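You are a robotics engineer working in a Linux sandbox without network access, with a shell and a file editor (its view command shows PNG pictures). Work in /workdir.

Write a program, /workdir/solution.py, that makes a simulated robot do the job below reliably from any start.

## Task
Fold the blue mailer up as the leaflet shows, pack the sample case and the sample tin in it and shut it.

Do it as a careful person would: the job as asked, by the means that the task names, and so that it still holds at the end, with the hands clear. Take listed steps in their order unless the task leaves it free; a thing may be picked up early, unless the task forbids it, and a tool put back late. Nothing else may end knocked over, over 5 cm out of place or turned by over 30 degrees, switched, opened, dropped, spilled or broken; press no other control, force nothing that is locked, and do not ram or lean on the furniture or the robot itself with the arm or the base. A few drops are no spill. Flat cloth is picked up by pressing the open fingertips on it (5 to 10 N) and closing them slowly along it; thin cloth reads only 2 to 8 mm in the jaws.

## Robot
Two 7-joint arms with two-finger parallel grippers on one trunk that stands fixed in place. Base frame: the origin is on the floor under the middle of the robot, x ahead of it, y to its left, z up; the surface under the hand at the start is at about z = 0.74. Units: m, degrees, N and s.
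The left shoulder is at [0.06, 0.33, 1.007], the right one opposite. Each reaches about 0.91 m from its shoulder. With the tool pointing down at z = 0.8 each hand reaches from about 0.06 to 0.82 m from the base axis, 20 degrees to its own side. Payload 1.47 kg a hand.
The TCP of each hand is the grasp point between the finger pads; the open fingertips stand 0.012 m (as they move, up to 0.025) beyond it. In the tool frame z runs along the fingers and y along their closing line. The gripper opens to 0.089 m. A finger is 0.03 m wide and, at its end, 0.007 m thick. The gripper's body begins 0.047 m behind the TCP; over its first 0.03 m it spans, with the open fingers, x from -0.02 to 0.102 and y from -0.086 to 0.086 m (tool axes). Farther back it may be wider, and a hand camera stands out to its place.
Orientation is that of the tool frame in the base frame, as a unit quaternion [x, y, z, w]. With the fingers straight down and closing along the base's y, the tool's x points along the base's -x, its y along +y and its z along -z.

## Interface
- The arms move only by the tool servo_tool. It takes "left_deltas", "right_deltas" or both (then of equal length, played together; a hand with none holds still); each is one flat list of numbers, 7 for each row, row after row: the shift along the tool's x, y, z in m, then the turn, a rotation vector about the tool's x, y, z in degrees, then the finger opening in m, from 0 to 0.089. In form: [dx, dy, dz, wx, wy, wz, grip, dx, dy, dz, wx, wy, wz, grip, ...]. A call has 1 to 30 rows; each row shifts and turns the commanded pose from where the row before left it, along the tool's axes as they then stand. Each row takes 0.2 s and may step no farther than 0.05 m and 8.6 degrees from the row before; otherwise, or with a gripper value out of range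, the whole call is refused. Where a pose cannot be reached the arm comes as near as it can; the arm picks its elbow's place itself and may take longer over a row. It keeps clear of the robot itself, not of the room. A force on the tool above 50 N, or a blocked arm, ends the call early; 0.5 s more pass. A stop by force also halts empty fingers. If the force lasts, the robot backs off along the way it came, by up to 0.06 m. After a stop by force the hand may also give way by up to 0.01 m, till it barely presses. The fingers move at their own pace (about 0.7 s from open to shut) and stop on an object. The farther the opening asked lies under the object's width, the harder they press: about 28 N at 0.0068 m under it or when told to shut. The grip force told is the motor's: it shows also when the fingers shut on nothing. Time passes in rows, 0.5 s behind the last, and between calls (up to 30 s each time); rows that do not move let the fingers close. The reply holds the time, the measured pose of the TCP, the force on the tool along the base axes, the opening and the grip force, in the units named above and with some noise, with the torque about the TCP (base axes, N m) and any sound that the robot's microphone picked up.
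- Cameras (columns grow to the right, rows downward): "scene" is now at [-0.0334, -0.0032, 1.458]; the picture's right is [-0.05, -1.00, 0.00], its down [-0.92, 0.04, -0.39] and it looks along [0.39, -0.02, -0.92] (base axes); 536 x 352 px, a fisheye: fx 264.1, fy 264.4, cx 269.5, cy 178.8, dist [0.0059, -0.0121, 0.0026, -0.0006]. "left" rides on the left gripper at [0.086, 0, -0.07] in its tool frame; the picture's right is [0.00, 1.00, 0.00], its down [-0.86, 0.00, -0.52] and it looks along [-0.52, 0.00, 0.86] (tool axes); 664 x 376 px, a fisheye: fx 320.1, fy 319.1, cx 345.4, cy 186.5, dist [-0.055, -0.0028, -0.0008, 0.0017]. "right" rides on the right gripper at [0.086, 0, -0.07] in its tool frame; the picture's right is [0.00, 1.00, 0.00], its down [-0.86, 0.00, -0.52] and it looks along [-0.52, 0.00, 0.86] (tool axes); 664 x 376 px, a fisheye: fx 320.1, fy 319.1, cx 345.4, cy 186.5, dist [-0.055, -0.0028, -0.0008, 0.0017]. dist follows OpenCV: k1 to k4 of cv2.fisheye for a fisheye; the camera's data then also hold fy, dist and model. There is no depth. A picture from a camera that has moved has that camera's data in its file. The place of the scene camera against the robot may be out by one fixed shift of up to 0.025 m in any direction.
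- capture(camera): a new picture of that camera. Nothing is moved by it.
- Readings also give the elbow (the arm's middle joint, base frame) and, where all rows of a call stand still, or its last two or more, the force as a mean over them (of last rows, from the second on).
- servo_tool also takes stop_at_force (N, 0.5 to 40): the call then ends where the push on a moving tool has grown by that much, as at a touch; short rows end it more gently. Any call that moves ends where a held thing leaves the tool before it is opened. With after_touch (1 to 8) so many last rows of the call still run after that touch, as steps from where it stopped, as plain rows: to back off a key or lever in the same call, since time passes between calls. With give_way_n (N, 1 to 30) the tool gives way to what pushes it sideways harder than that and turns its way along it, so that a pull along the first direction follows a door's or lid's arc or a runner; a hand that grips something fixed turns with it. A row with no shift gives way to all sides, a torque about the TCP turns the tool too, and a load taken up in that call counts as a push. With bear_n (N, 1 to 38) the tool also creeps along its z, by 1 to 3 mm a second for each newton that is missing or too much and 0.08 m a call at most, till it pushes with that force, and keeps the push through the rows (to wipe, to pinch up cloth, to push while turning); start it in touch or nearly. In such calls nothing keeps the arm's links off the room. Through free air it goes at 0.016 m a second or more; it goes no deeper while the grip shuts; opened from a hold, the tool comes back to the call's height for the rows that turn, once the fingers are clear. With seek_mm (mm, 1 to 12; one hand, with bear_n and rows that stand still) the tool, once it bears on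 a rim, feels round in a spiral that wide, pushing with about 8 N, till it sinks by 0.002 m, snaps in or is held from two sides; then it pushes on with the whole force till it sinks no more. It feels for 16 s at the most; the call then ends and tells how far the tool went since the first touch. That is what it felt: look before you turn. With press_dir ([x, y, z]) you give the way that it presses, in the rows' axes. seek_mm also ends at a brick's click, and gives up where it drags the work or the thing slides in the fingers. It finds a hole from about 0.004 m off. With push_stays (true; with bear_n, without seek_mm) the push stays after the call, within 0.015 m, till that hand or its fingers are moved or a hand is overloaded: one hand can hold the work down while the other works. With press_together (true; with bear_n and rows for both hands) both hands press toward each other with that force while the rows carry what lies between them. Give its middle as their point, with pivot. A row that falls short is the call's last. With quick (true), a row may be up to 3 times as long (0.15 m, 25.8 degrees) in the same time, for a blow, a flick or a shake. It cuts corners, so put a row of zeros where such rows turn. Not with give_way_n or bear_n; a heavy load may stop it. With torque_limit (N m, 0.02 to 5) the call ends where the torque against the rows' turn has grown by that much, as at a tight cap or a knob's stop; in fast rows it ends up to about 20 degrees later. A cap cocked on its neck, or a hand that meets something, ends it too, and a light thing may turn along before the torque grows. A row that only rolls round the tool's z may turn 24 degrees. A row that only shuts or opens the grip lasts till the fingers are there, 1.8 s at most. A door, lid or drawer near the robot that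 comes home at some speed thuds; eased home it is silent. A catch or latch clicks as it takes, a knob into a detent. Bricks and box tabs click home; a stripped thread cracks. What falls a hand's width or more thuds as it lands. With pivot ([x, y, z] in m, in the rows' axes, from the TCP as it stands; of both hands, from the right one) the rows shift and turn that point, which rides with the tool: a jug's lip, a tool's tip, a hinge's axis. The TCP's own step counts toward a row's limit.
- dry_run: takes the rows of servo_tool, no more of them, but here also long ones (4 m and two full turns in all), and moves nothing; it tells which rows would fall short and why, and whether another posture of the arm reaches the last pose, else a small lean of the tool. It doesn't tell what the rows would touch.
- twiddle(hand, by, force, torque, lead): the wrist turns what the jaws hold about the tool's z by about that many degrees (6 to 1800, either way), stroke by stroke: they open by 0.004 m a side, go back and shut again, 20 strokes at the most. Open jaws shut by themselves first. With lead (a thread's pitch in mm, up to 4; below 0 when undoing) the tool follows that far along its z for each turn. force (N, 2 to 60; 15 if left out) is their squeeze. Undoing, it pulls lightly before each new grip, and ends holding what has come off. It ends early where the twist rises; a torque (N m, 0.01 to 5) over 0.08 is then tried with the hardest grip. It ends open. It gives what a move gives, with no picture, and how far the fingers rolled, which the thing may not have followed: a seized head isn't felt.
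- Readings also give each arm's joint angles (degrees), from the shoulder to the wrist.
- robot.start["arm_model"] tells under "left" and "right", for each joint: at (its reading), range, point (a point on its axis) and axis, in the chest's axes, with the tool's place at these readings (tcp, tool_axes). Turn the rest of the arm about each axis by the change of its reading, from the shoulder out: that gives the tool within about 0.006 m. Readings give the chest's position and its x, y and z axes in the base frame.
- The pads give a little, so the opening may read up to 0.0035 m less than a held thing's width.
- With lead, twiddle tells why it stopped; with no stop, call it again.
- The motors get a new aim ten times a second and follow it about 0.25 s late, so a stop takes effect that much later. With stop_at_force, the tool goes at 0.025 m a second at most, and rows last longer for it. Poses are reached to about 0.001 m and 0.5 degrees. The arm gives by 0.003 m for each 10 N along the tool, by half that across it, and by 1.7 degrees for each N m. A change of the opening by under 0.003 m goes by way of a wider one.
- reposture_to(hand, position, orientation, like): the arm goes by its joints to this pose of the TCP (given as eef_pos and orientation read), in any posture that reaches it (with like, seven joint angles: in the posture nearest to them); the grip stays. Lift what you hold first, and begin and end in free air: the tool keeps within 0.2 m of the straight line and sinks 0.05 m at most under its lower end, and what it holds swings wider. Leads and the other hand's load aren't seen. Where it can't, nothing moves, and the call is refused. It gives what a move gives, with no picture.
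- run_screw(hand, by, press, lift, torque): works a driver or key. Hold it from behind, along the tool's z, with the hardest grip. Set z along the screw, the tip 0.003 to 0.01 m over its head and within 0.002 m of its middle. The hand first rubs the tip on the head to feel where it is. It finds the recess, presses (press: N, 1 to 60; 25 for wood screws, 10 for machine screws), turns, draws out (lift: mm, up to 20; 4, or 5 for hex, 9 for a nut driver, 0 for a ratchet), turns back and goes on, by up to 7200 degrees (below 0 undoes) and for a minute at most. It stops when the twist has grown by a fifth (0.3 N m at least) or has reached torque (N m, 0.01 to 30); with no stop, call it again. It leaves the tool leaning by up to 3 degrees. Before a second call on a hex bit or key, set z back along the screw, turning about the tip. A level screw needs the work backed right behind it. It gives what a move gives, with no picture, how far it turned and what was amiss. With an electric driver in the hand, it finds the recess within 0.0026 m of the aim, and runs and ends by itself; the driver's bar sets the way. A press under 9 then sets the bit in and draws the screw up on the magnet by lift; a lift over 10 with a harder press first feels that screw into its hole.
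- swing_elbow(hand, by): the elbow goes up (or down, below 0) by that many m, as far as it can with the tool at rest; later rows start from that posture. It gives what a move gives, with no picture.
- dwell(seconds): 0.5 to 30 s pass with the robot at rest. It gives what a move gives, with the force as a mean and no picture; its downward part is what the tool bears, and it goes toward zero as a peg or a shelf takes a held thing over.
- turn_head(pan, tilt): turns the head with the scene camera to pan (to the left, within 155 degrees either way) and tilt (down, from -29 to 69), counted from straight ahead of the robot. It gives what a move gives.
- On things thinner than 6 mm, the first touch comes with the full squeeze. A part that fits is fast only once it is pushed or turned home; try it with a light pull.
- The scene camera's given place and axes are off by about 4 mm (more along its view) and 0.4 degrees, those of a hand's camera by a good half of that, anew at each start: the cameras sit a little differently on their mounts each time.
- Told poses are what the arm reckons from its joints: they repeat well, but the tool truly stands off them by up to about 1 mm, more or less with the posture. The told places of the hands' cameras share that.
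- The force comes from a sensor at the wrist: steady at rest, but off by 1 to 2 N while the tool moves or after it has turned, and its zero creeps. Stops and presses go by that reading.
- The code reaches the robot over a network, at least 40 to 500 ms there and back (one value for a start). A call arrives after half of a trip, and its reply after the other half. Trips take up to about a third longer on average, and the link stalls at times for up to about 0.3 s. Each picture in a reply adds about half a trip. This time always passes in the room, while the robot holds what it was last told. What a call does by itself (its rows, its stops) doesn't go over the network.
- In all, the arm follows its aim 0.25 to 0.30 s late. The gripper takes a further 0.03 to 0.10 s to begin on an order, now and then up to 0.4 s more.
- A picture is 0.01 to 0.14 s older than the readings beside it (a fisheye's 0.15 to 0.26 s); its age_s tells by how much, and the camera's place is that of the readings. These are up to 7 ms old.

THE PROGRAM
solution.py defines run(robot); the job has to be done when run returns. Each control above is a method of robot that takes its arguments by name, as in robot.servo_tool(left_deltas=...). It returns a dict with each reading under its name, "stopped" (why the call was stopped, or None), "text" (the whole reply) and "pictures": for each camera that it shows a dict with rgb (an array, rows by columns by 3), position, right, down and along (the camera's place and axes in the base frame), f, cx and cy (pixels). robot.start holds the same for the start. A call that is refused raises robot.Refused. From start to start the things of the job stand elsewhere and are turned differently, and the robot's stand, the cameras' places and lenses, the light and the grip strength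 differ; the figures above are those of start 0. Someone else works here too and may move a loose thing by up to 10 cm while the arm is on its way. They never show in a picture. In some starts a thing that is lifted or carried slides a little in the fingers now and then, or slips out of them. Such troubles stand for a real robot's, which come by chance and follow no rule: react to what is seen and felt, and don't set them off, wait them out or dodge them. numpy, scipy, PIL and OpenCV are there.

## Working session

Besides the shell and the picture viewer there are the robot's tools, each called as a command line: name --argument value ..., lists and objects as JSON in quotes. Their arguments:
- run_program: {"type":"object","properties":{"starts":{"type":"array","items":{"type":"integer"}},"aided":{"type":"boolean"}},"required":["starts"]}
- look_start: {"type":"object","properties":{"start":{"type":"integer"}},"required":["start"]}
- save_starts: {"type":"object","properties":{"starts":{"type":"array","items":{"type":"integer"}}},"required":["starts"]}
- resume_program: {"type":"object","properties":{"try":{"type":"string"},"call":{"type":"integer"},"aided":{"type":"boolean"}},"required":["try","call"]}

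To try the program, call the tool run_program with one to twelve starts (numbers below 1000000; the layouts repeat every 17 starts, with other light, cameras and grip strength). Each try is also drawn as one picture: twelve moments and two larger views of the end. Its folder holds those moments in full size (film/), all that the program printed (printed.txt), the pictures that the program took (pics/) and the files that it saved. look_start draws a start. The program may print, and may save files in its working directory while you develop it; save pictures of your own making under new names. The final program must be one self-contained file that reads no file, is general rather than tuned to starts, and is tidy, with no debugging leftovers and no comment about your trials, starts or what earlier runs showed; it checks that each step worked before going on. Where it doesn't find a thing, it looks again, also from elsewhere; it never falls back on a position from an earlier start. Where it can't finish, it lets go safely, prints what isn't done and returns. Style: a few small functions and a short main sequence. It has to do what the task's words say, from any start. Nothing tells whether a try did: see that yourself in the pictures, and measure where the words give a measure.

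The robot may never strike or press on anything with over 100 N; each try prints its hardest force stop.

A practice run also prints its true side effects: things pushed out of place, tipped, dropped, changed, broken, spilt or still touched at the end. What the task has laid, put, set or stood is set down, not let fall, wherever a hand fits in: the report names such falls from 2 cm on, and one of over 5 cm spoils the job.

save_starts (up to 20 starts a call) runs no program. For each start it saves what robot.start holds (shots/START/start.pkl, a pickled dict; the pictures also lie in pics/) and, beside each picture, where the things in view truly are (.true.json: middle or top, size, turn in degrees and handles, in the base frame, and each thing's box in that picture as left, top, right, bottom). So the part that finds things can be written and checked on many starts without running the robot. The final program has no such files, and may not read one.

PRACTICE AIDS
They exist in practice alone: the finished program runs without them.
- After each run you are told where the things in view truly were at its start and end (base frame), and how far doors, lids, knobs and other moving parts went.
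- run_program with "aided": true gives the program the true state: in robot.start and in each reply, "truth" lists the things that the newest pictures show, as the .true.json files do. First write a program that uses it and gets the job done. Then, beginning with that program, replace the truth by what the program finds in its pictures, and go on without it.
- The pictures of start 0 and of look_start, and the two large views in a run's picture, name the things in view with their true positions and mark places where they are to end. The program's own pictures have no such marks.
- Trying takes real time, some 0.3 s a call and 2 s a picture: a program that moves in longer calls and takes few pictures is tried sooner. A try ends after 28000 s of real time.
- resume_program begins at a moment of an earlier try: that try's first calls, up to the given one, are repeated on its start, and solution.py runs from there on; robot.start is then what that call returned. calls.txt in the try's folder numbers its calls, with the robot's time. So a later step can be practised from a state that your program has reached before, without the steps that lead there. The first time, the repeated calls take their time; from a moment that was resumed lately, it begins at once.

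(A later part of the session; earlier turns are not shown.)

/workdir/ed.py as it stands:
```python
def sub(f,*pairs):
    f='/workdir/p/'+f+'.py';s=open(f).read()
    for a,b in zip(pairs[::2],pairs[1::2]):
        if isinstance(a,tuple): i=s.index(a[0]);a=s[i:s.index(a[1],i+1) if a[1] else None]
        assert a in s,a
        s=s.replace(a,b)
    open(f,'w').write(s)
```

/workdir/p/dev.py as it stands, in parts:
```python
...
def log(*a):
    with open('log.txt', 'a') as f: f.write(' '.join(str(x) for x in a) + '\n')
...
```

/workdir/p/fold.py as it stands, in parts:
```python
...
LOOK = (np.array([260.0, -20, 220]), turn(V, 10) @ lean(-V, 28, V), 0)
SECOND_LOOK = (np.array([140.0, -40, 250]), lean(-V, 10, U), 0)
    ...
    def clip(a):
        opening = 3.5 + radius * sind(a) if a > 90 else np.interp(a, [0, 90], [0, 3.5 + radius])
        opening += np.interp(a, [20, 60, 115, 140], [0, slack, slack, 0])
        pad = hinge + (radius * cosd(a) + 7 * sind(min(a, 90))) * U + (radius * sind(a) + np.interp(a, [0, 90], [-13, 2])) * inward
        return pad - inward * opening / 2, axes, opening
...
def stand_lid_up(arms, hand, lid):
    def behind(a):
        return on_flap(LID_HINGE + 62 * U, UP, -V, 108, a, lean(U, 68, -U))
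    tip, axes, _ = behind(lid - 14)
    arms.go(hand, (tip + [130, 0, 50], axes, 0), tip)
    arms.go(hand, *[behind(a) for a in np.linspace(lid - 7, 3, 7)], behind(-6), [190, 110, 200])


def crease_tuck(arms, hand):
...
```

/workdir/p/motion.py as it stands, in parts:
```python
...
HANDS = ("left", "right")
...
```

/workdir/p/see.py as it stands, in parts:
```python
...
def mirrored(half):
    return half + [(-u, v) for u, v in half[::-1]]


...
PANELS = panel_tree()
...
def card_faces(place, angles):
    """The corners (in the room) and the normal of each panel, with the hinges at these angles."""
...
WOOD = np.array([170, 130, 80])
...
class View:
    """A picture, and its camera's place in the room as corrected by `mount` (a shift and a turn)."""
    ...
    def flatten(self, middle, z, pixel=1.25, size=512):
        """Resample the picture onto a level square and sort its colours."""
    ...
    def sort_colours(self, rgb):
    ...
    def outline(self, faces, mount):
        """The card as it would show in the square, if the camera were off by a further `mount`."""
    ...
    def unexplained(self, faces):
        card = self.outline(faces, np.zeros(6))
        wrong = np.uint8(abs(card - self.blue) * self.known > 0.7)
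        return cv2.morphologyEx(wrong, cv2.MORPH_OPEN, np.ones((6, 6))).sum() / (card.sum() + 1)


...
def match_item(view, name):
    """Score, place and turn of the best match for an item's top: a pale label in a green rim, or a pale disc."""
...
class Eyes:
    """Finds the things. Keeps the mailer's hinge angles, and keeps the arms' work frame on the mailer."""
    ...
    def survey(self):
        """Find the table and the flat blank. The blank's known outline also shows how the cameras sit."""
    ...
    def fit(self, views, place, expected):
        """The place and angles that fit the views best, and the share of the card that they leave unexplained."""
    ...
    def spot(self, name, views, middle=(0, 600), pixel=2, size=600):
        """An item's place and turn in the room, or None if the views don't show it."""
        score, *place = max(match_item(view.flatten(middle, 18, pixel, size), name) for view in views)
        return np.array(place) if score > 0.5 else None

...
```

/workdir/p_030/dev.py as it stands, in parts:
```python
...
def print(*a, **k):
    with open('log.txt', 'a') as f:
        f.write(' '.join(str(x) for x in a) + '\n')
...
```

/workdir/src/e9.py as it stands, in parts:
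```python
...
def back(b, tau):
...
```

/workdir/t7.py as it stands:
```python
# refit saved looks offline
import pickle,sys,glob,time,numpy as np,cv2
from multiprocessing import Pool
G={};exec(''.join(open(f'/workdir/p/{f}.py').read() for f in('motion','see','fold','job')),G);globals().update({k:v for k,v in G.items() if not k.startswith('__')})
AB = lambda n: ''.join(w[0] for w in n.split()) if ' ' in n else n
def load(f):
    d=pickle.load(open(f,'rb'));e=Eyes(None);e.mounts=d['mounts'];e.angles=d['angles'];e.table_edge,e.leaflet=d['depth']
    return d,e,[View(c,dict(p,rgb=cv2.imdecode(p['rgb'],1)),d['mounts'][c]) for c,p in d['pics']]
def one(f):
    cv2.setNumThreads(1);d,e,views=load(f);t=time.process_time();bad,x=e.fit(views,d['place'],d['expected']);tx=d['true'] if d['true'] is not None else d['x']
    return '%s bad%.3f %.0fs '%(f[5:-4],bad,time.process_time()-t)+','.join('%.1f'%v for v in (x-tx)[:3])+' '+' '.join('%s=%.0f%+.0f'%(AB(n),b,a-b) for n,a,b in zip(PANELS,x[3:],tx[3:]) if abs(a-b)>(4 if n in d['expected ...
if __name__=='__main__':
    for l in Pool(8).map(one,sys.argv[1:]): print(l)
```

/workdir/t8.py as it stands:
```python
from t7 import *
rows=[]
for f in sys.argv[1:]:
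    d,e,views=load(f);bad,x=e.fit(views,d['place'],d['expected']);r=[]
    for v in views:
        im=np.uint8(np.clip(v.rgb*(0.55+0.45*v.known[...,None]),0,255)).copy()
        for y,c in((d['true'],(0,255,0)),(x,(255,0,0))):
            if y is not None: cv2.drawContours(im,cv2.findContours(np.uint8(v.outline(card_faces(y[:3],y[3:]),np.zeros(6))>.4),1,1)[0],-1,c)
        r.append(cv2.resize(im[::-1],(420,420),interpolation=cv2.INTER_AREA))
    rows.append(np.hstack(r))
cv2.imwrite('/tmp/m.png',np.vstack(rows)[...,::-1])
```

View /tmp/m.png

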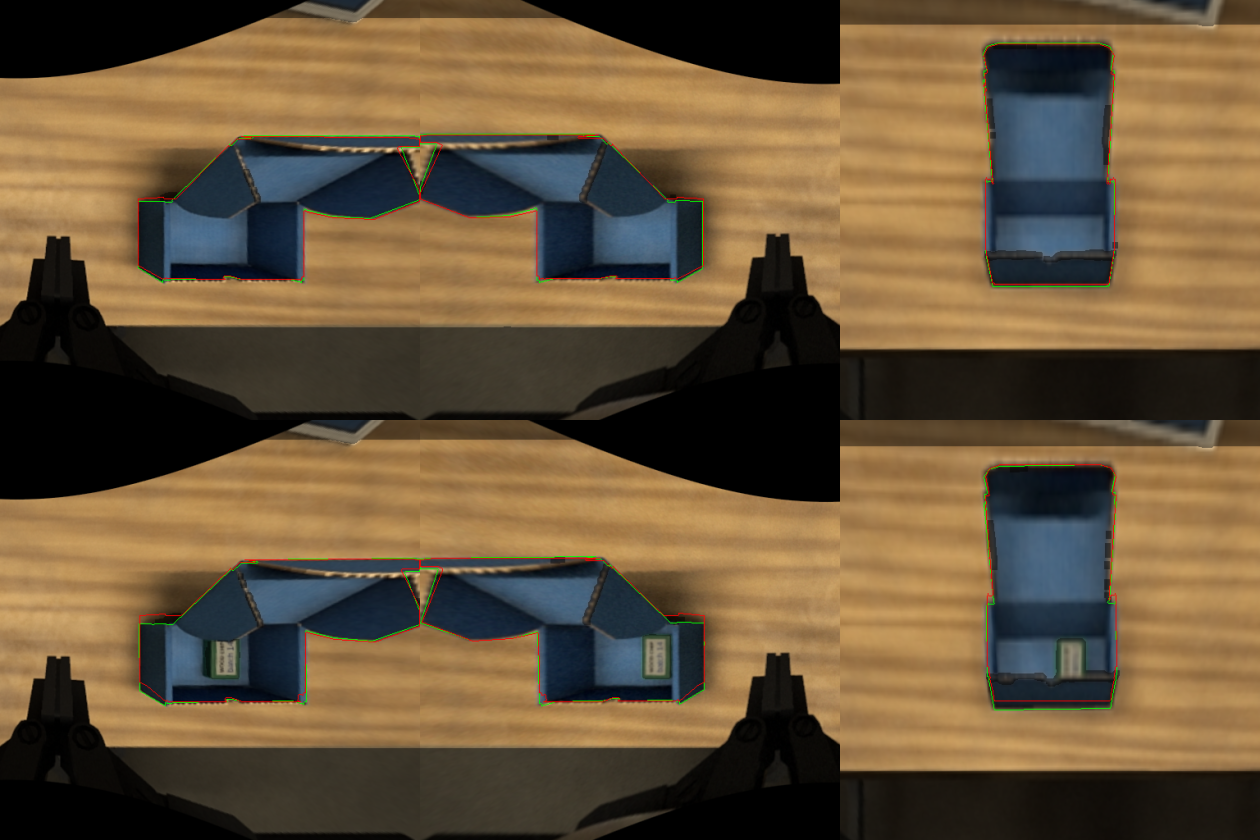

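```bash
cd /workdir; nproc; cat > t10.py <<'E'
# stats of the look errors by step, as logged (no refit); true wall angles
import sys,glob,pickle,re,numpy as np
from t7 import PANELS,AB
np.set_printoptions(precision=1,suppress=True,linewidth=200)
def looks(pats):
    for pat in pats:
        for r in sorted(glob.glob(f'/workdir/runs/{pat}_start*')):
            st=[eval(l)[:2] for l in open(r+'/state.txt')]
            for f in sorted(glob.glob(r+'/look*.pkl')):
                c=int(f[-7:-4]);yield max(i for i,n in st if n<c),f
if __name__=='__main__':
    S={}
    for i,f in looks(sys.argv[1:]):
        if 'start28' in f: continue
        d=pickle.load(open(f,'rb'))
        if d['true'] is not None:S.setdefault(i,[]).append((d['x'],d['true']))
    for i,L in sorted(S.items()):
        X,T=np.array(L).transpose(1,0,2);E=X-T
        print(i,len(L),'mean',E[:,:6].mean(0),'max',abs(E[:,:6]).max(0),'true b,f',T[:,3:5].min(0),T[:,3:5].max(0))
    T=np.vstack([np.array(S[i])[:,1] for i in range(16,23)])
    print([(AB(n),int(a),int(m),int(b)) for n,a,m,b in zip(PANELS,T.min(0)[3:],np.median(T,0)[3:],T.max(0)[3:])])
E
python3 t10.py 038 042
```

```text
2
0 18 mean [ 0.4  0.   0.  -0.2 -0.1  0.3] max [1.6 1.5 0.4 1.  0.9 1.5] true b,f [-0.  0.] [-0.  0.]
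1 1 mean [ 1.1 -0.5 -0.  -0.8 -0.6  1.1] max [1.1 0.5 0.  0.8 0.6 1.1] true b,f [-0.  0.] [-0.  0.]
2 2 mean [ 0.3 -1.1  0.  -0.3 -0.7  0.6] max [0.5 1.5 0.1 0.7 1.  0.9] true b,f [0. 0.] [0. 0.]
3 40 mean [ 0.3  0.3 -0.  -0.3 -0.   0.4] max [1.7 1.6 0.4 2.  2.6 2.8] true b,f [0. 0.] [0.  0.2]
4 18 mean [ 0.3  0.2  0.  -0.4  0.4  0.6] max [1.8 1.5 0.3 1.3 2.1 1.9] true b,f [0. 0.] [0. 0.]
5 18 mean [ 0.5 -0.1 -0.  -1.1  0.9  1. ] max [2.8 1.8 0.3 1.7 2.8 1.5] true b,f [88.2  0. ] [90.1  0. ]
6 20 mean [ 0.6 -0.1 -0.  -1.9  1.5  1.2] max [ 2.7  2.3  0.3  2.7 19.   1.8] true b,f [86.8  1.9] [90.1 93.9]
7 18 mean [ 0.4 -0.1 -0.  -3.9 -0.4  1.3] max [2.1 1.8 0.3 6.  0.9 2.8] true b,f [85.5 90.1] [90.  93.9]
8 18 mean [ 0.7  0.1  0.1 -1.3 -0.   1.2] max [2.5 1.7 0.4 2.7 1.4 1.7] true b,f [84.  83.3] [90.1 92. ]
9 18 mean [ 0.7  0.1  0.1 -1.2 -0.2  0.8] max [2.4 1.6 0.6 2.7 1.5 1.7] true b,f [86.8 83.3] [91.4 92. ]
10 18 mean [ 0.5  0.2  0.  -1.5  0.8  0.9] max [2.3 1.7 0.3 2.4 1.9 1.7] true b,f [86.8 84.9] [90.6 92.5]
11 18 mean [ 0.6  0.1  0.  -1.3  0.8  0.9] max [2.3 1.8 0.3 3.1 2.1 1.8] true b,f [68.5 84.9] [91.3 92.5]
12 18 mean [ 0.6  0.1 -0.  -1.5  0.7  0.9] max [2.  1.6 0.4 2.2 1.9 1.6] true b,f [68.5 84.9] [90.7 92.5]
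13 18 mean [ 0.6  0.   0.  -2.   0.8  1.1] max [2.5 1.8 0.4 3.2 2.  2.1] true b,f [68.5 84.9] [90.7 92.5]
14 22 mean [-6.  14.   6.9 -2.   0.5  1.3] max [177.  269.  160.2   9.7  27.4  16.3] true b,f [68.5 82.9] [90.7 92.5]
15 19 mean [ 0.6  1.4 -0.  -0.9 -1.   0.1] max [2.7 3.  0.5 1.9 2.9 1.4] true b,f [87.8 85.5] [90.7 92.5]
16 17 mean [ 0.9  0.8 -0.2  1.1 -0.  -2.6] max [2.6 2.4 0.6 2.7 1.2 9.8] true b,f [89.4 85.5] [91.2 91.9]
17 20 mean [ 0.7  1.1  0.   0.1 -0.2 -0.2] max [1.9 3.  0.4 2.7 1.8 7.5] true b,f [89.7 85.5] [91.2 92.3]
18 16 mean [ 0.3  3.2 -0.   4.2 -2.7 -4.5] max [ 1.8  9.3  0.8 10.1  7.3 11.3] true b,f [86.7 85.5] [91.2 92.3]
19 18 mean [ 0.2  2.7  0.   3.7 -2.3 -4. ] max [ 1.9 13.2  1.  13.  12.6 13.9] true b,f [86.7 85.5] [91.2 92.3]
20 19 mean [ 0.4  3.6  0.   4.4 -2.9 -4.6] max [ 1.9  9.9  0.8  8.2  7.5 10.3] true b,f [84.7 85.5] [91.2 92.3]
21 15 mean [ 0.6 -0.5 -0.1  1.3  2.  -1.4] max [2.2 2.9 0.5 3.2 3.2 4.1] true b,f [90.1 86.1] [91.2 90.9]Traceback (most recent call last):
  File "/workdir/t10.py", line 20, in <module>
    T=np.vstack([np.array(S[i])[:,1] for i in range(16,23)])
                          ~^^^
KeyError: 22
```

```bash
cd /workdir; cat > /tmp/a.py <<'E'
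import sys;sys.path.insert(0,'/workdir')
from t7 import *
d,e,views=load('runs/042_start24/look455.pkl');bad,x=e.fit(views,d['place'],d['expected'])
v=views[0];np.set_printoptions(precision=2,suppress=True,linewidth=220)
o=v.outline(card_faces(d['true'][:3],d['true'][3:]),np.zeros(6))
for r in range(262,292,2): print(r,v.rgb[r,200].round(),'%.2f'%v.blue[r,200],v.known[r,200],o[r,200], ' | ',v.rgb[r,215].round(),'%.2f'%v.blue[r,215],v.known[r,215],o[r,215])
out=[]
for v in views:
    o=v.outline(card_faces(d['true'][:3],d['true'][3:]),np.zeros(6));df=(o-v.blue)*v.known
    out.append(np.uint8(np.dstack([128+127*df]*3))[::-1])
cv2.imwrite('/tmp/m.png',np.hstack(out))
E
python3 /tmp/a.py
```

```text
262 [58. 77. 94.] 1.00 1.0 1.0  |  [62. 82. 98.] 1.00 1.0 1.0
264 [60. 77. 93.] 1.00 1.0 1.0  |  [33. 48. 62.] 1.00 1.0 1.0
266 [46. 56. 63.] 0.95 1.0 0.5  |  [25. 39. 52.] 1.00 1.0 1.0
268 [34. 28. 20.] 0.00 0.0 0.0  |  [25. 38. 49.] 1.00 1.0 1.0
270 [35. 25. 12.] 0.00 0.0 0.0  |  [26. 35. 43.] 1.00 1.0 1.0
272 [40. 28. 16.] 0.00 0.0 0.0  |  [26. 28. 27.] 0.60 0.0 1.0
274 [43. 33. 18.] 0.00 0.0 0.0  |  [34. 27. 17.] 0.00 0.0 0.0
276 [52. 38. 22.] 0.00 1.0 0.0  |  [38. 27. 13.] 0.00 0.0 0.0
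278 [59. 44. 27.] 0.00 1.0 0.0  |  [45. 32. 16.] 0.00 1.0 0.0
280 [67. 52. 31.] 0.00 1.0 0.0  |  [51. 37. 20.] 0.00 1.0 0.0
282 [70. 54. 31.] 0.00 1.0 0.0  |  [56. 42. 22.] 0.00 1.0 0.0
284 [77. 57. 34.] 0.00 1.0 0.0  |  [59. 43. 23.] 0.00 1.0 0.0
286 [79. 62. 37.] 0.00 1.0 0.0  |  [63. 49. 27.] 0.00 1.0 0.0
288 [80. 59. 35.] 0.00 1.0 0.0  |  [66. 50. 30.] 0.00 1.0 0.0
290 [84. 63. 38.] 0.00 1.0 0.0  |  [68. 50. 30.] 0.00 1.0 0.0
```

View /tmp/m.png

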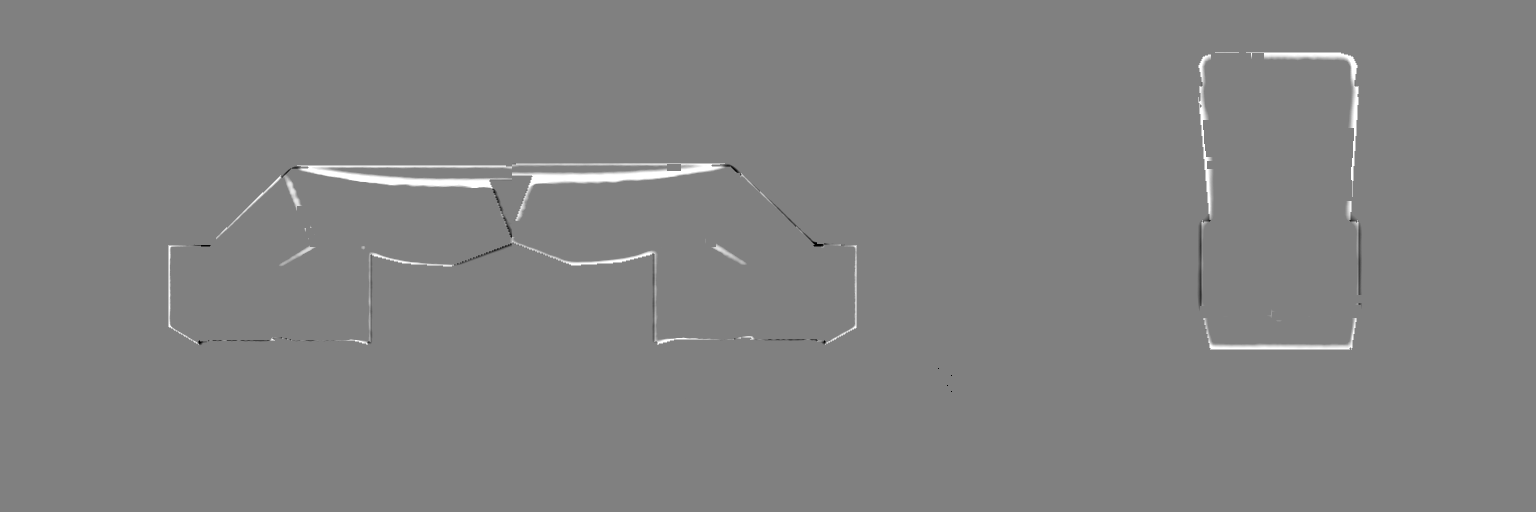

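```bash
cd /workdir; rm -rf p_042; cp -r p p_042; cat > e_.py <<'E'
from ed import sub
sub('see',
'''        doubt = np.array([10, 10, 5] + [20 if name in expected or name == "lid" else 3 for name in PANELS])
        guess = np.r_[place, list({**self.angles, **expected}.values())]
''',
'''        fixed = LOCKED if all(self.angles[hand + " inner"] > 80 for hand in HANDS) else {}
        doubt = np.array([10, 10, 5] + [20 if name in (*expected, "lid") else 3 * (name not in fixed) for name in PANELS])
        guess = np.r_[place, list({**self.angles, **fixed, **expected}.values())]
''',
'''BASE = mirrored(''','''LOCKED = {name: 90 for name in PANELS if not name.endswith(("lid", "tuck", "wing"))}
BASE = mirrored(''',
'(tint < -0.2) & (red > 50)','(tint < -0.2) & (red > 25)')
E
python3 e_.py
cat > t11.py <<'E'
# refit saved looks of some steps: t11.py "038 042" 18 19
from t7 import *
from t10 import looks
def fit(a):
    i,f=a;cv2.setNumThreads(1);d,e,views=load(f);bad,x=e.fit(views,d['place'],d['expected']);return i,f,bad,x,d['true'] if d['true'] is not None else d['x']
if __name__=='__main__':
    steps=[int(a) for a in sys.argv[2:]]
    R=Pool(2).map(fit,[(i,f) for i,f in looks(sys.argv[1].split()) if i in steps and 'start28' not in f and '038_start13' not in f])
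    for i in steps:
        L=[r for r in R if r[0]==i];E=np.array([r[3]-r[4] for r in L])[:,[0,1,2,3,4,5,6,9,15]]
        print(i,len(L),'bad %.3f'%max(r[2] for r in L),'mean',E.mean(0),'max',abs(E).max(0))
E
time python3 t11.py "038 042" 16 17 18 19 20 21 22
```

```text
16 17 bad 0.005 mean [ 0.8 -0.  -0.2 -0.6  0.6 -0.1 -0.7 -2.4 -1.6] max [2.2 3.  0.8 1.2 4.5 8.3 2.3 3.6 3.2]
17 20 bad 0.006 mean [ 0.7  0.4 -0.  -0.6  0.6  0.5 -0.3 -2.1 -2.5] max [1.8 2.2 0.4 1.2 4.5 8.  1.7 3.6 4.9]
18 16 bad 0.028 mean [ 0.4  0.9  0.   1.6  0.2 -1.7 -4.6  0.8 -0.2] max [ 1.9  2.5  0.8  3.3  4.5  4.5 13.9  3.3  2.1]
19 18 bad 0.021 mean [ 0.2  0.4  0.   1.7  0.6 -1.8 -3.7  0.9 -0.1] max [ 1.7  2.4  0.7  3.3  4.5  4.3 10.8  2.9  3.3]
20 19 bad 0.033 mean [ 0.4  1.3  0.   2.4 -0.2 -2.6 -2.4  0.9  1. ] max [ 2.   3.2  0.7  5.3  4.5  7.2 10.7  5.8  7.5]
21 15 bad 0.004 mean [ 0.5 -0.6 -0.1 -1.1  0.6  2.3 -4.3  0.7  0.3] max [ 1.7  2.6  0.6  1.2  3.9  3.1 11.6  4.9  3.1]
22 16 bad 0.001 mean [ 0.1 -0.2  0.1 -1.6  0.7 -2.4 -0.6  0.   0. ] max [0.6 1.1 0.3 3.9 2.1 5.4 9.  0.  0.2]
real	0m47.915s
user	1m26.244s
sys	0m0.586s
```

```bash
cd /workdir; sed -i 's/np.ones((6, 6))/np.ones((8, 8))/' p/see.py; for r in 50 35 25; do sed -i -E "s/\(red > [0-9]+\)/(red > $r)/" p/see.py; echo $r; python3 t11.py "038 042" 18 20 21 ; done
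```

```text
50
18 16 bad 0.024 mean [ 0.3  0.7 -0.   1.6  0.2 -1.7 -3.7  0.7 -0.2] max [ 1.8  2.6  0.8  3.3  4.5  4.7 10.4  3.2  4.6]
20 19 bad 0.011 mean [ 0.5  1.4  0.   2.4 -0.2 -2.4 -2.6  1.1  1. ] max [ 2.1  3.5  0.8  5.3  4.5  6.9 11.2  3.9  6.7]
21 15 bad 0.000 mean [ 0.6 -0.7 -0.1 -1.1  0.6  2.3 -4.2  0.7  0.2] max [ 2.   2.6  0.3  1.2  3.9  3.1 11.3  5.7  2.6]
35
18 16 bad 0.016 mean [ 0.4  0.8  0.   1.6  0.2 -1.6 -4.1  0.9 -0.2] max [ 1.9  2.5  0.8  3.3  4.5  4.5 10.5  3.3  2.6]
20 19 bad 0.031 mean [ 0.4  1.3  0.   2.4 -0.2 -2.6 -2.3  0.9  1. ] max [ 2.   3.3  0.7  5.3  4.5  7.2 10.7  5.8  7.5]
21 15 bad 0.000 mean [ 0.6 -0.7 -0.  -1.1  0.6  2.3 -4.1  0.8  0.2] max [ 1.9  2.5  0.7  1.2  3.9  3.1 11.6  5.7  2.5]
25
18 16 bad 0.016 mean [ 0.4  0.9  0.   1.6  0.2 -1.7 -4.6  0.8 -0.2] max [ 1.9  2.5  0.8  3.3  4.5  4.5 13.9  3.3  2.1]
20 19 bad 0.031 mean [ 0.4  1.3  0.   2.4 -0.2 -2.6 -2.4  0.9  1. ] max [ 2.   3.2  0.7  5.3  4.5  7.2 10.7  5.8  7.5]
21 15 bad 0.000 mean [ 0.5 -0.6 -0.1 -1.1  0.6  2.3 -4.3  0.7  0.3] max [ 1.7  2.6  0.6  1.2  3.9  3.1 11.6  4.9  3.1]
```

```bash
cd /workdir; sed -i -E "s/\(red > [0-9]+\)/(red > 40)/" p/see.py; cat > /tmp/a.py <<'E'
import sys;sys.path.insert(0,'/workdir')
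from t11 import *
R=Pool(2).map(fit,[(i,f) for i,f in looks(['038','042']) if i in (18,19,20) and 'start28' not in f and '038_start13' not in f])
R.sort(key=lambda r:-r[2]);print([(r[1][14:],round(r[2],3)) for r in R[:10]])
import os;os.system('python3 t8.py '+' '.join(r[1] for r in R[:3]))
E
python3 /tmp/a.py
```

```text
[('042_start32/look481.pkl', np.float64(0.031)), ('042_start32/look427.pkl', np.float64(0.023)), ('038_start9/look471.pkl', np.float64(0.016)), ('042_start24/look455.pkl', np.float64(0.015)), ('042_start21/look540.pkl', np.float64(0.013)), ('038_start9/look495.pkl', np.float64(0.012)), ('038_start12/look475.pkl', np.float64(0.011)), ('038_start3/look476.pkl', np.float64(0.011)), ('038_start3/look529.pkl', np.float64(0.009)), ('042_start23/look491.pkl', np.float64(0.009))]
```

View /tmp/m.png

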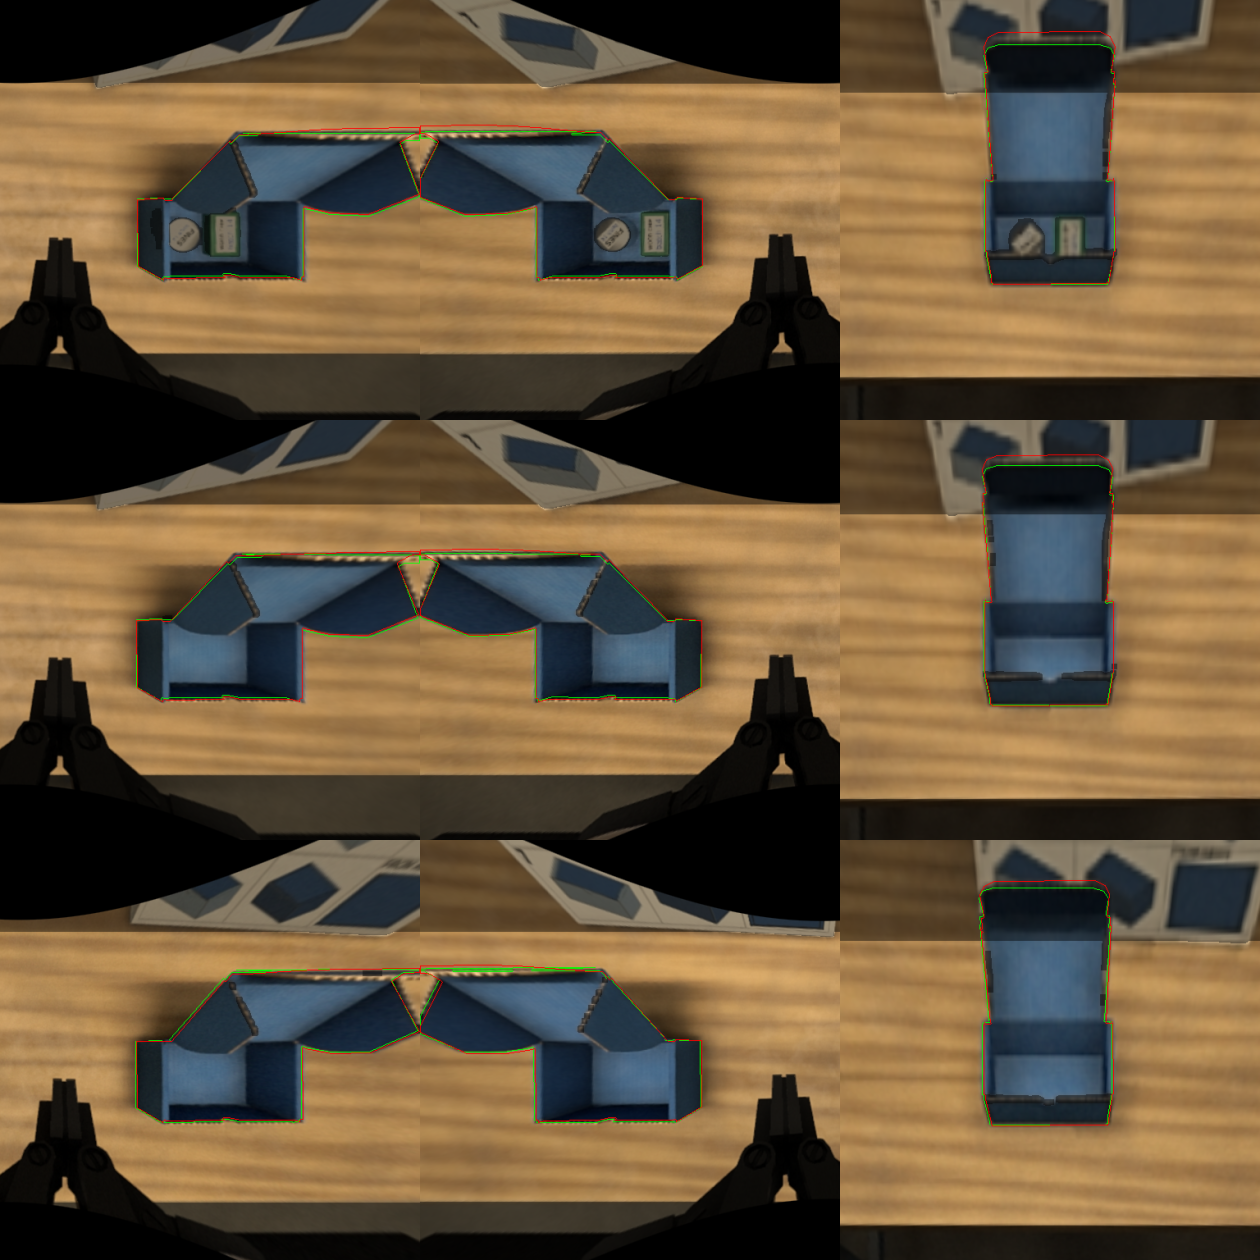

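```bash
cd /workdir; cat > e_.py <<'E'
from ed import sub
sub('see',
('    def sort_colours(self, rgb):','        tint = '),
'''    def sort_colours(self, rgb):
        self.rgb = balanced(rgb)
        red, green, blue = cv2.split(self.rgb)
''',
'''def mount_turn(mount):''',
'''def balanced(rgb):
    """Even out a camera's exposure and cast by the table's colour. A washed-out picture gets its contrast back."""
    red, green, blue = cv2.split(rgb)
    level = np.percentile(green, 65)
    if level > 200:
        return 200 * (rgb / 255) ** np.float32(np.interp(level, [200, 245, 255], [1.5, 3, 8]))
    warm = (red > 1.4 * blue) & (red > level / 2)
    return rgb * np.float32(WOOD / np.median(rgb[warm], axis=0)) if warm.mean() > 0.03 else rgb


def mount_turn(mount):''',
'''        for pose in (LOOK, SECOND_LOOK, LOOK):
''','''        for pose, limit in ((LOOK, 0.045), (SECOND_LOOK, 0.06), (LOOK, 0.08)):
''',
'unexplained < 0.04:','unexplained < limit:')
sub('job','''    crease_tuck(arms, "right")
''','''    if eyes.angles["lid"] < -22:
        stand_lid_up(arms, "right", eyes.angles["lid"])
    crease_tuck(arms, "right")
''','eyes.angles["tuck"] > 40','eyes.angles["tuck"] > 30')
E
python3 e_.py
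cat > t12.py <<'E'
# exposure test: t12.py RUN cam gain...  (survey + looks + items)
from t7 import *
import json,os
np.set_printoptions(precision=1,suppress=True,linewidth=200)
def pic(f):
    p={k:np.array(v) if isinstance(v,list) else v for k,v in json.load(open(f[:-3]+'json')).items()};p['rgb']=cv2.imread(f)[...,::-1];return p
def expose(p,g):
    return dict(p,rgb=np.uint8(np.clip(p['rgb']*g,0,255)))
def test(a):
    r,cam,g=a;cv2.setNumThreads(1);r='runs/'+r;fs=sorted(f for f in glob.glob(r+'/pics/*.png') if '/000_' not in f)
    L=[pickle.load(open(f,'rb')) for f in sorted(glob.glob(r+'/look*.pkl'))];L=[d for d in L if d['true'] is not None]
    it=iter(fs)
    class A:
        def wait(s,t):pass
        def work_at(s,p):s.place=np.array(p,float)
        def call(s,n,camera=None,**k):
            if camera:f=next(it);assert camera in f,f;return {'pictures':{camera:expose(pic(f),g if camera==cam else 1)}}
    G['stand_back']=lambda *a:0
    e=Eyes(A());e.survey();out='%s %s x%.1f survey %s mount %s table %.0f %.0f %s\n'%(r,cam,g,e.arms.place-L[0]['true'][:3],e.mounts[cam],e.table_edge,e.leaflet,list(map(int,e.far_side.values())))
    E=[];B=[];M={'case':[],'tin':[]}
    for d in L[::2]:
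        views=[View(c,expose(dict(p,rgb=cv2.imdecode(p['rgb'],1)),g if c==cam else 1),e.mounts[c]) for c,p in d['pics']]
        e.angles=d['angles'];bad,x=e.fit(views,d['place'],d['expected']);err=x-d['true'];B.append(bad)
        E.append([*err[:3],max([abs(v) for n,v in zip(PANELS,err[3:]) if n in d['expected']],default=0),100*views[2].unexplained(card_faces(x[:3],x[3:]))])
    for d in (L[0],L[len(L)//2],L[-2]):
        c,p=[q for q in d['pics'] if q[0]==cam][0];v=View(c,expose(dict(p,rgb=cv2.imdecode(p['rgb'],1)),g),e.mounts[c]).flatten((0,600),18,2,600)
        for n in M:M[n].append('%.2f(%.0f,%.0f)'%match_item(v,n)[:3])
    return out+'   bad %.3f err %s %s'%(max(B),abs(np.array(E)).max(0),M)
if __name__=='__main__':
    for l in Pool(2).imap(test,[(sys.argv[1],c,float(g)) for c in sys.argv[2].split() for g in sys.argv[3:]]):print(l)
E
python3 t12.py 042_start28 "right left" 1; time python3 t12.py 042_start30 "right left scene" 0.3 1 1.5 1.9 2.4 3
```

```text
runs/042_start28 right x1.0 survey [-1.1  0.9  0.1] mount [ 2.6  0.3  5.2 -1.6 -0.4 -0.8] table 319 809 [480, 480]
   bad 0.000 err [ 1.3  1.2  0.3 12.2  0.1] {'case': ['0.45(343,595)', '0.53(479,607)', '0.52(477,607)'], 'tin': ['0.71(-275,407)', '0.59(-481,445)', '0.61(-481,447)']}
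runs/042_start28 left x1.0 survey [-1.1  0.9  0.1] mount [ 0.1 -0.   1.3 -3.9  2.  -0.9] table 319 809 [480, 480]
   bad 0.000 err [ 1.3  1.2  0.3 12.2  0.1] {'case': ['0.69(335,595)', '0.54(473,609)', '0.59(469,609)'], 'tin': ['0.89(-273,409)', '0.93(-477,443)', '0.94(-477,443)']}
runs/042_start30 right x0.3 survey [-0.1  0.4 -0.5] mount [ 0.9  1.9 -4.5  0.4  0.1  2.2] table 369 809 [480, 480]
   bad 0.001 err [1.1 2.6 0.9 5.6 0. ] {'case': ['0.92(355,723)', '0.90(479,617)', '0.97(25,525)'], 'tin': ['0.72(-377,467)', '0.68(-479,491)', '0.54(-47,527)']}
runs/042_start30 right x1.0 survey [ 0.1  0.4 -0.5] mount [ 1.   1.5 -4.4 -0.  -0.   1.9] table 369 809 [480, 480]
   bad 0.001 err [0.8 2.6 0.9 7.3 0. ] {'case': ['0.92(355,723)', '0.92(479,617)', '0.97(25,525)'], 'tin': ['0.72(-377,467)', '0.67(-479,489)', '0.53(-39,527)']}
runs/042_start30 right x1.5 survey [ 0.3  0.6 -0.4] mount [ 0.1  0.7 -2.3 -0.2  0.9  1.4] table 371 811 [480, 480]
   bad 0.002 err [0.9 2.8 0.8 4.7 0. ] {'case': ['0.94(355,723)', '0.84(477,617)', '0.84(27,525)'], 'tin': ['0.79(-371,467)', '0.67(-373,775)', '0.53(-37,527)']}
runs/042_start30 right x1.9 survey [ 0.3  0.8 -0.4] mount [ 0.3  1.1 -1.3  0.5  0.3  1.8] table 369 809 [480, 480]
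   bad 0.002 err [0.9 2.8 1.1 4.9 0. ] {'case': ['0.43(353,719)', '0.55(475,617)', '0.46(29,527)'], 'tin': ['0.66(-369,465)', '0.68(-471,489)', '0.96(-41,529)']}
runs/042_start30 right x2.4 survey [-0.1  0.7 -0.4] mount [-0.4  1.3 -1.3  0.5  0.3  1.4] table 369 809 [480, 480]
   bad 0.001 err [1.3 2.8 1.3 6.7 0. ] {'case': ['0.32(353,717)', '0.40(471,615)', '0.17(29,525)'], 'tin': ['0.59(-51,519)', '0.56(-471,489)', '0.94(-41,529)']}
runs/042_start30 right x3.0 survey [-0.4  0.6 -0.4] mount [-0.2  0.6  0.6 -1.1 -0.2  0.5] table 369 809 [480, 480]
   bad 0.001 err [1.8 2.7 1.1 7.7 0. ] {'case': ['0.24(351,717)', '0.37(469,615)', '0.08(29,525)'], 'tin': ['0.34(-101,841)', '0.51(-43,551)', '0.96(-41,529)']}
runs/042_start30 left x0.3 survey [-0.   0.4 -0.5] mount [ 1.4 -0.8 -3.  -1.6  0.5 -1.4] table 369 809 [480, 480]
   bad 0.001 err [1.  2.5 0.8 6.5 0. ] {'case': ['0.63(353,723)', '0.60(467,619)', '0.82(31,525)'], 'tin': ['0.92(-377,467)', '0.90(-479,491)', '0.79(-37,527)']}
runs/042_start30 left x1.0 survey [ 0.1  0.4 -0.5] mount [ 1.6 -0.7 -3.4 -1.4  0.1 -1.4] table 369 809 [480, 480]
   bad 0.001 err [0.8 2.6 0.9 7.3 0. ] {'case': ['0.62(351,725)', '0.60(471,619)', '0.82(31,525)'], 'tin': ['0.95(-377,467)', '0.90(-481,489)', '0.78(-35,529)']}
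runs/042_start30 left x1.5 survey [-0.3  0.8 -0.5] mount [ 2.4 -0.3 -1.3 -0.6 -0.3 -1.9] table 371 809 [480, 480]
   bad 0.002 err [1.6 2.7 0.7 5.9 0. ] {'case': ['0.61(347,723)', '0.55(463,619)', '0.82(31,525)'], 'tin': ['0.92(-375,467)', '0.94(-479,491)', '0.80(-37,529)']}
runs/042_start30 left x1.9 survey [-0.4  0.8 -0.5] mount [ 2.4 -0.8 -1.  -1.2 -0.2 -1.6] table 371 811 [480, 480]
   bad 0.001 err [1.9 2.8 0.9 6.8 0. ] {'case': ['0.78(353,723)', '0.72(469,619)', '0.47(31,525)'], 'tin': ['0.91(-375,469)', '0.78(-479,491)', '0.47(243,663)']}
runs/042_start30 left x2.4 survey [-0.3  0.8 -0.6] mount [ 3.4  0.4 -0.5  0.2 -0.7 -0.9] table 371 811 [480, 480]
   bad 0.001 err [1.7 3.5 1.6 9.  0. ] {'case': ['0.62(349,723)', '0.54(463,615)', '0.45(25,525)'], 'tin': ['0.75(-375,467)', '0.65(-477,489)', '0.87(-39,529)']}
runs/042_start30 left x3.0 survey [ 1.  -0.6 -0.1] mount [ 0.8  0.3  0.4 -1.4  0.3 -2. ] table 369 805 [480, 480]
   bad 0.002 err [1.4 1.8 1.  9.8 0. ] {'case': ['0.54(335,717)', '0.55(455,615)', '0.19(23,525)'], 'tin': ['0.49(517,799)', '0.49(403,943)', '0.89(-41,527)']}
runs/042_start30 scene x0.3 survey [ 0.   0.4 -0.5] mount [15.4 -7.6 14.3  0.9  5.   3.1] table 369 809 [480, 480]
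   bad 0.002 err [1.  2.6 0.9 7.7 0. ] {'case': ['0.42(355,721)', '0.48(479,617)', '0.58(29,529)'], 'tin': ['0.84(-379,465)', '0.78(-483,487)', '0.54(-43,537)']}
runs/042_start30 scene x1.0 survey [ 0.1  0.4 -0.5] mount [15.9 -7.6 16.5  0.8  4.8  3.4] table 369 809 [480, 480]
   bad 0.001 err [0.8 2.6 0.9 7.3 0. ] {'case': ['0.41(355,721)', '0.47(477,613)', '0.57(29,529)'], 'tin': ['0.82(-377,465)', '0.78(-481,487)', '0.53(-43,539)']}
runs/042_start30 scene x1.5 survey [-0.   0.4 -0.5] mount [ 14.8 -11.1  27.1  -1.8   5.8   4.4] table 373 801 [480, 480]
   bad 0.001 err [0.8 2.4 0.8 7.3 0. ] {'case': ['0.63(351,719)', '0.59(475,613)', '0.44(29,529)'], 'tin': ['0.86(-373,467)', '0.83(-475,489)', '0.73(-41,531)']}multiprocessing.pool.RemoteTraceback: 
"""
Traceback (most recent call last):
  File "/workdir/t12.py", line 19, in test
    e=Eyes(A());e.survey();out='%s %s x%.1f survey %s mount %s table %.0f %.0f %s\n'%(r,cam,g,e.arms.place-L[0]['true'][:3],e.mounts[cam],e.table_edge,e.leaflet,list(map(int,e.far_side.values())))
                ~~~~~~~~^^
  File "<string>", line 502, in survey
  File "<string>", line 453, in free_table
IndexError: index 0 is out of bounds for axis 0 with size 0
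"""

The above exception was the direct cause of the following exception:

Traceback (most recent call last):
  File "/workdir/t12.py", line 30, in <module>
    for l in Pool(2).imap(test,[(sys.argv[1],c,float(g)) for c in sys.argv[2].split() for g in sys.argv[3:]]):print(l)
             ~~~~~~~~~~~~^^^^^^^^^^^^^^^^^^^^^^^^^^^^^^^^^^^^^^^^^^^^^^^^^^^^^^^^^^^^^^^^^^^^^^^^^^^^^^^^^^^^
IndexError: index 0 is out of bounds for axis 0 with size 0

real	3m41.326s
user	7m5.539s
sys	0m1.670s
```

```bash
cd /workdir; cat > e_.py <<'E'
from ed import sub
sub('see',
('    red, green, blue = cv2.split(rgb)\n    level','    return rgb * np.float32(WOOD'),
'''    margin = len(rgb) // 4
    low, _, high = np.percentile(np.sort(rgb[margin:-margin:3, margin:-margin:3]), 60, axis=(0, 1))
    if low > 135 and high > 248:
        return 200 * (rgb / 255) ** np.float32(min(8, 0.9 / np.log(256 / low)))
    warm = (rgb[..., 0] > 1.4 * rgb[..., 2]) & (rgb[..., 0] > max(high / 3, 15))
''',
'if score > 0.5 else None','if score > (0.25 if name == "case" else 0.45) else None')
E
python3 e_.py; python3 t12.py 042_start28 "right" 1; time python3 t12.py 042_start30 "scene" 0.3 1.5 1.7 1.9 2.4 3;  python3 t12.py 042_start32 "left right" 1.7 2.4 
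cat > /tmp/a.py <<'E'
import sys;sys.path.insert(0,'/workdir')
from t11 import *
def two(scores):
    s=np.max(list(scores.values()),axis=0);a,p=cv2.minMaxLoc(s)[1::2];cv2.circle(s,p,25,0,-1);b,q=cv2.minMaxLoc(s)[1::2]
    OUT.append('%.2f(%d,%d) %.2f(%d,%d)'%(a,p[0]*2-600,p[1]*2,b,q[0]*2-600,q[1]*2));return a,p,0
G['best_match']=two
for i,f in looks(['038','042']):
    if i==20:
        d,e,views=load(f);OUT=[]
        for n in('tin','case'): e.spot(n,views[:2])
        print(f[14:-4],' | '.join(OUT))
E
python3 /tmp/a.py
```

```text
runs/042_start28 right x1.0 survey [-1.   0.9  0.2] mount [ 3.2  0.2  5.7 -1.6 -1.3 -1. ] table 319 809 [480, 480]
   bad 0.000 err [ 0.9  1.1  0.4 13.9  0.1] {'case': ['0.42(343,595)', '0.52(477,607)', '0.52(479,609)'], 'tin': ['0.74(-275,409)', '0.69(-483,443)', '0.69(-481,445)']}
runs/042_start30 scene x0.3 survey [-0.   0.4 -0.4] mount [17.2 -7.8 15.5  0.8  4.   3.1] table 369 809 [480, 480]
   bad 0.002 err [1.  2.4 0.7 7.3 0. ] {'case': ['0.41(355,721)', '0.48(477,613)', '0.57(29,529)'], 'tin': ['0.83(-377,465)', '0.78(-483,487)', '0.54(-41,537)']}
runs/042_start30 scene x1.5 survey [-0.1  0.5 -0.5] mount [ 16.  -11.6  27.9  -1.9   5.1   4.8] table 373 799 [480, 480]
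   bad 0.001 err [0.9 2.6 0.8 9.8 0. ] {'case': ['0.61(349,715)', '0.46(471,609)', '0.51(29,529)'], 'tin': ['0.89(-373,467)', '0.81(-475,491)', '0.55(-41,537)']}
runs/042_start30 scene x1.7 survey [ 0.   0.5 -0.4] mount [ 20.4 -11.9  29.3  -2.1   2.5   4.6] table 373 799 [480, 480]
   bad 0.002 err [0.9 2.7 0.8 8.3 0. ] {'case': ['0.55(349,715)', '0.54(471,611)', '0.39(29,529)'], 'tin': ['0.86(-371,467)', '0.82(-475,491)', '0.72(-39,531)']}
runs/042_start32 left x1.7 survey [-0.3 -1.3  0. ] mount [ 2.   2.   1.5 -1.8 -0.  -3.2] table 317 771 [480, 480]
   bad 0.003 err [ 0.4  2.1  0.4 15.3  0. ] {'case': ['0.56(387,535)', '0.55(467,533)', '0.70(25,519)'], 'tin': ['0.95(-275,669)', '0.80(-477,617)', '0.91(-41,519)']}
runs/042_start32 left x2.4 survey [-0.3 -1.4 -0. ] mount [ 0.6  2.   0.1 -2.2  1.4 -1.9] table 317 769 [480, 480]
   bad 0.005 err [ 0.4  1.5  0.6 11.9  0. ] {'case': ['0.54(387,531)', '0.54(473,531)', '0.32(21,519)'], 'tin': ['0.50(297,435)', '0.50(241,803)', '0.91(-41,517)']}
runs/042_start32 right x1.7 survey [ 1.2 -1.1  0.4] mount [-1.   1.   3.9 -3.   0.  -5.2] table 319 769 [480, 480]
   bad 0.010 err [ 1.9  1.9  0.6 14.4  0. ] {'case': ['0.45(391,537)', '0.51(475,537)', '0.87(21,521)'], 'tin': ['0.65(-269,665)', '0.64(-471,609)', '0.96(-45,519)']}
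runs/042_start32 right x2.4 survey [ 1.  -1.7  0.2] mount [-0.8  1.7  4.  -3.  -0.7 -2.2] table 317 769 [480, 480]
   bad 0.007 err [1.8 2.4 0.5 9.4 0. ] {'case': ['0.32(389,537)', '0.35(475,535)', '0.21(21,521)'], 'tin': ['0.54(-5,651)', '0.50(-281,439)', '0.91(-45,519)']}
038_start1/look508 0.77(-22,520) 0.44(258,830) | 0.59(-26,520) 0.43(40,536) | 0.71(44,526) 0.28(-8,520) | 0.83(38,526) 0.18(-14,522)
038_start12/look527 0.71(-28,540) 0.41(-234,766) | 0.56(-32,540) 0.45(-276,798) | 0.90(38,540) 0.31(-14,534) | 0.95(32,540) 0.19(-20,536)
038_start2/look483 0.75(-36,526) 0.36(34,544) | 0.61(-44,526) 0.42(-280,904) | 0.73(28,526) 0.28(-24,526) | 0.97(20,526) 0.16(-30,524)
038_start3/look529 0.55(-32,528) 0.38(314,916) | 0.54(-34,522) 0.43(30,534) | 0.98(36,520) 0.31(-16,524) | 0.97(28,520) 0.20(-22,516)
038_start5/look485 0.64(-30,552) 0.40(44,564) | 0.60(-34,552) 0.43(32,536) | 0.75(36,550) 0.29(-16,550) | 0.95(30,552) 0.18(-22,558)
038_start8/look566 0.64(-42,496) 0.42(206,776) | 0.69(-50,496) 0.39(16,486) | 0.78(20,500) 0.30(-32,500) | 0.95(14,500) 0.17(-38,504)
038_start9/look523 0.65(-26,482) 0.46(178,726) | 0.66(-32,484) 0.44(-108,770) | 0.93(38,482) 0.29(-12,486) | 0.96(32,482) 0.19(-18,486)
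042_start17/look487 0.57(-28,522) 0.34(46,508) | 0.54(-30,520) 0.40(30,498) | 0.94(38,520) 0.31(-14,520) | 0.97(32,520) 0.21(-20,522)
042_start21/look540 0.68(-24,520) 0.50(272,870) | 0.73(-32,520) 0.37(32,538) | 0.85(38,522) 0.31(-12,520) | 0.97(32,522) 0.19(-20,526)
042_start23/look491 0.80(-22,522) 0.34(50,534) | 0.57(-24,520) 0.44(-334,890) | 0.87(42,520) 0.28(-8,524) | 0.93(36,520) 0.16(-14,522)
042_start24/look513 0.93(-480,540) 0.42(224,878) | 0.66(-480,540) 0.45(2,530) | 0.89(10,542) 0.06(14,592) | 0.62(4,542) 0.04(0,492)
042_start24/look544 0.94(-480,550) 0.42(220,876) | 0.68(-476,552) 0.50(-6,534) | 0.84(0,546) 0.04(10,596) | 0.48(-4,546) 0.03(-10,496)
042_start24/look572 0.90(-482,558) 0.42(226,878) | 0.65(-480,560) 0.38(-600,426) | 0.94(58,546) 0.08(18,514) | 0.03(42,544) 0.01(74,492)
042_start24/look600 0.94(-480,574) 0.41(226,878) | 0.68(-480,576) 0.41(-600,516) | 0.91(112,530) 0.09(76,494) | 0.03(96,542) 0.01(56,488)
042_start27/look495 0.67(-26,526) 0.39(88,826) | 0.65(-32,526) 0.41(34,510) | 0.70(40,524) 0.30(-12,522) | 0.90(32,524) 0.18(-18,520)
042_start30/look527 0.79(-36,528) 0.36(40,540) | 0.53(-40,526) 0.43(-304,848) | 0.82(30,524) 0.28(-20,526) | 0.97(24,524) 0.17(-26,532)
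042_start31/look533 0.59(-28,522) 0.38(46,528) | 0.55(-32,520) 0.42(32,510) | 0.52(36,522) 0.30(-14,514) | 0.90(30,524) 0.17(-22,522)
042_start32/look481 0.60(-40,518) 0.36(94,822) | 0.61(-46,518) 0.42(-202,806) | 0.90(26,518) 0.30(-26,516) | 0.93(18,520) 0.19(-34,518)
042_start33/look479 0.58(-24,522) 0.47(340,794) | 0.58(-26,520) 0.43(36,506) | 0.78(42,520) 0.31(-10,516) | 0.94(36,522) 0.15(-16,520)multiprocessing.pool.RemoteTraceback: 
"""
Traceback (most recent call last):
  File "/workdir/t12.py", line 19, in test
    e=Eyes(A());e.survey();out='%s %s x%.1f survey %s mount %s table %.0f %.0f %s\n'%(r,cam,g,e.arms.place-L[0]['true'][:3],e.mounts[cam],e.table_edge,e.leaflet,list(map(int,e.far_side.values())))
                ~~~~~~~~^^
  File "<string>", line 502, in survey
  File "<string>", line 453, in free_table
IndexError: index 0 is out of bounds for axis 0 with size 0
"""

The above exception was the direct cause of the following exception:

Traceback (most recent call last):
  File "/workdir/t12.py", line 30, in <module>
    for l in Pool(2).imap(test,[(sys.argv[1],c,float(g)) for c in sys.argv[2].split() for g in sys.argv[3:]]):print(l)
             ~~~~~~~~~~~~^^^^^^^^^^^^^^^^^^^^^^^^^^^^^^^^^^^^^^^^^^^^^^^^^^^^^^^^^^^^^^^^^^^^^^^^^^^^^^^^^^^^
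IndexError: index 0 is out of bounds for axis 0 with size 0

real	0m55.471s
user	1m31.515s
sys	0m0.435s
```

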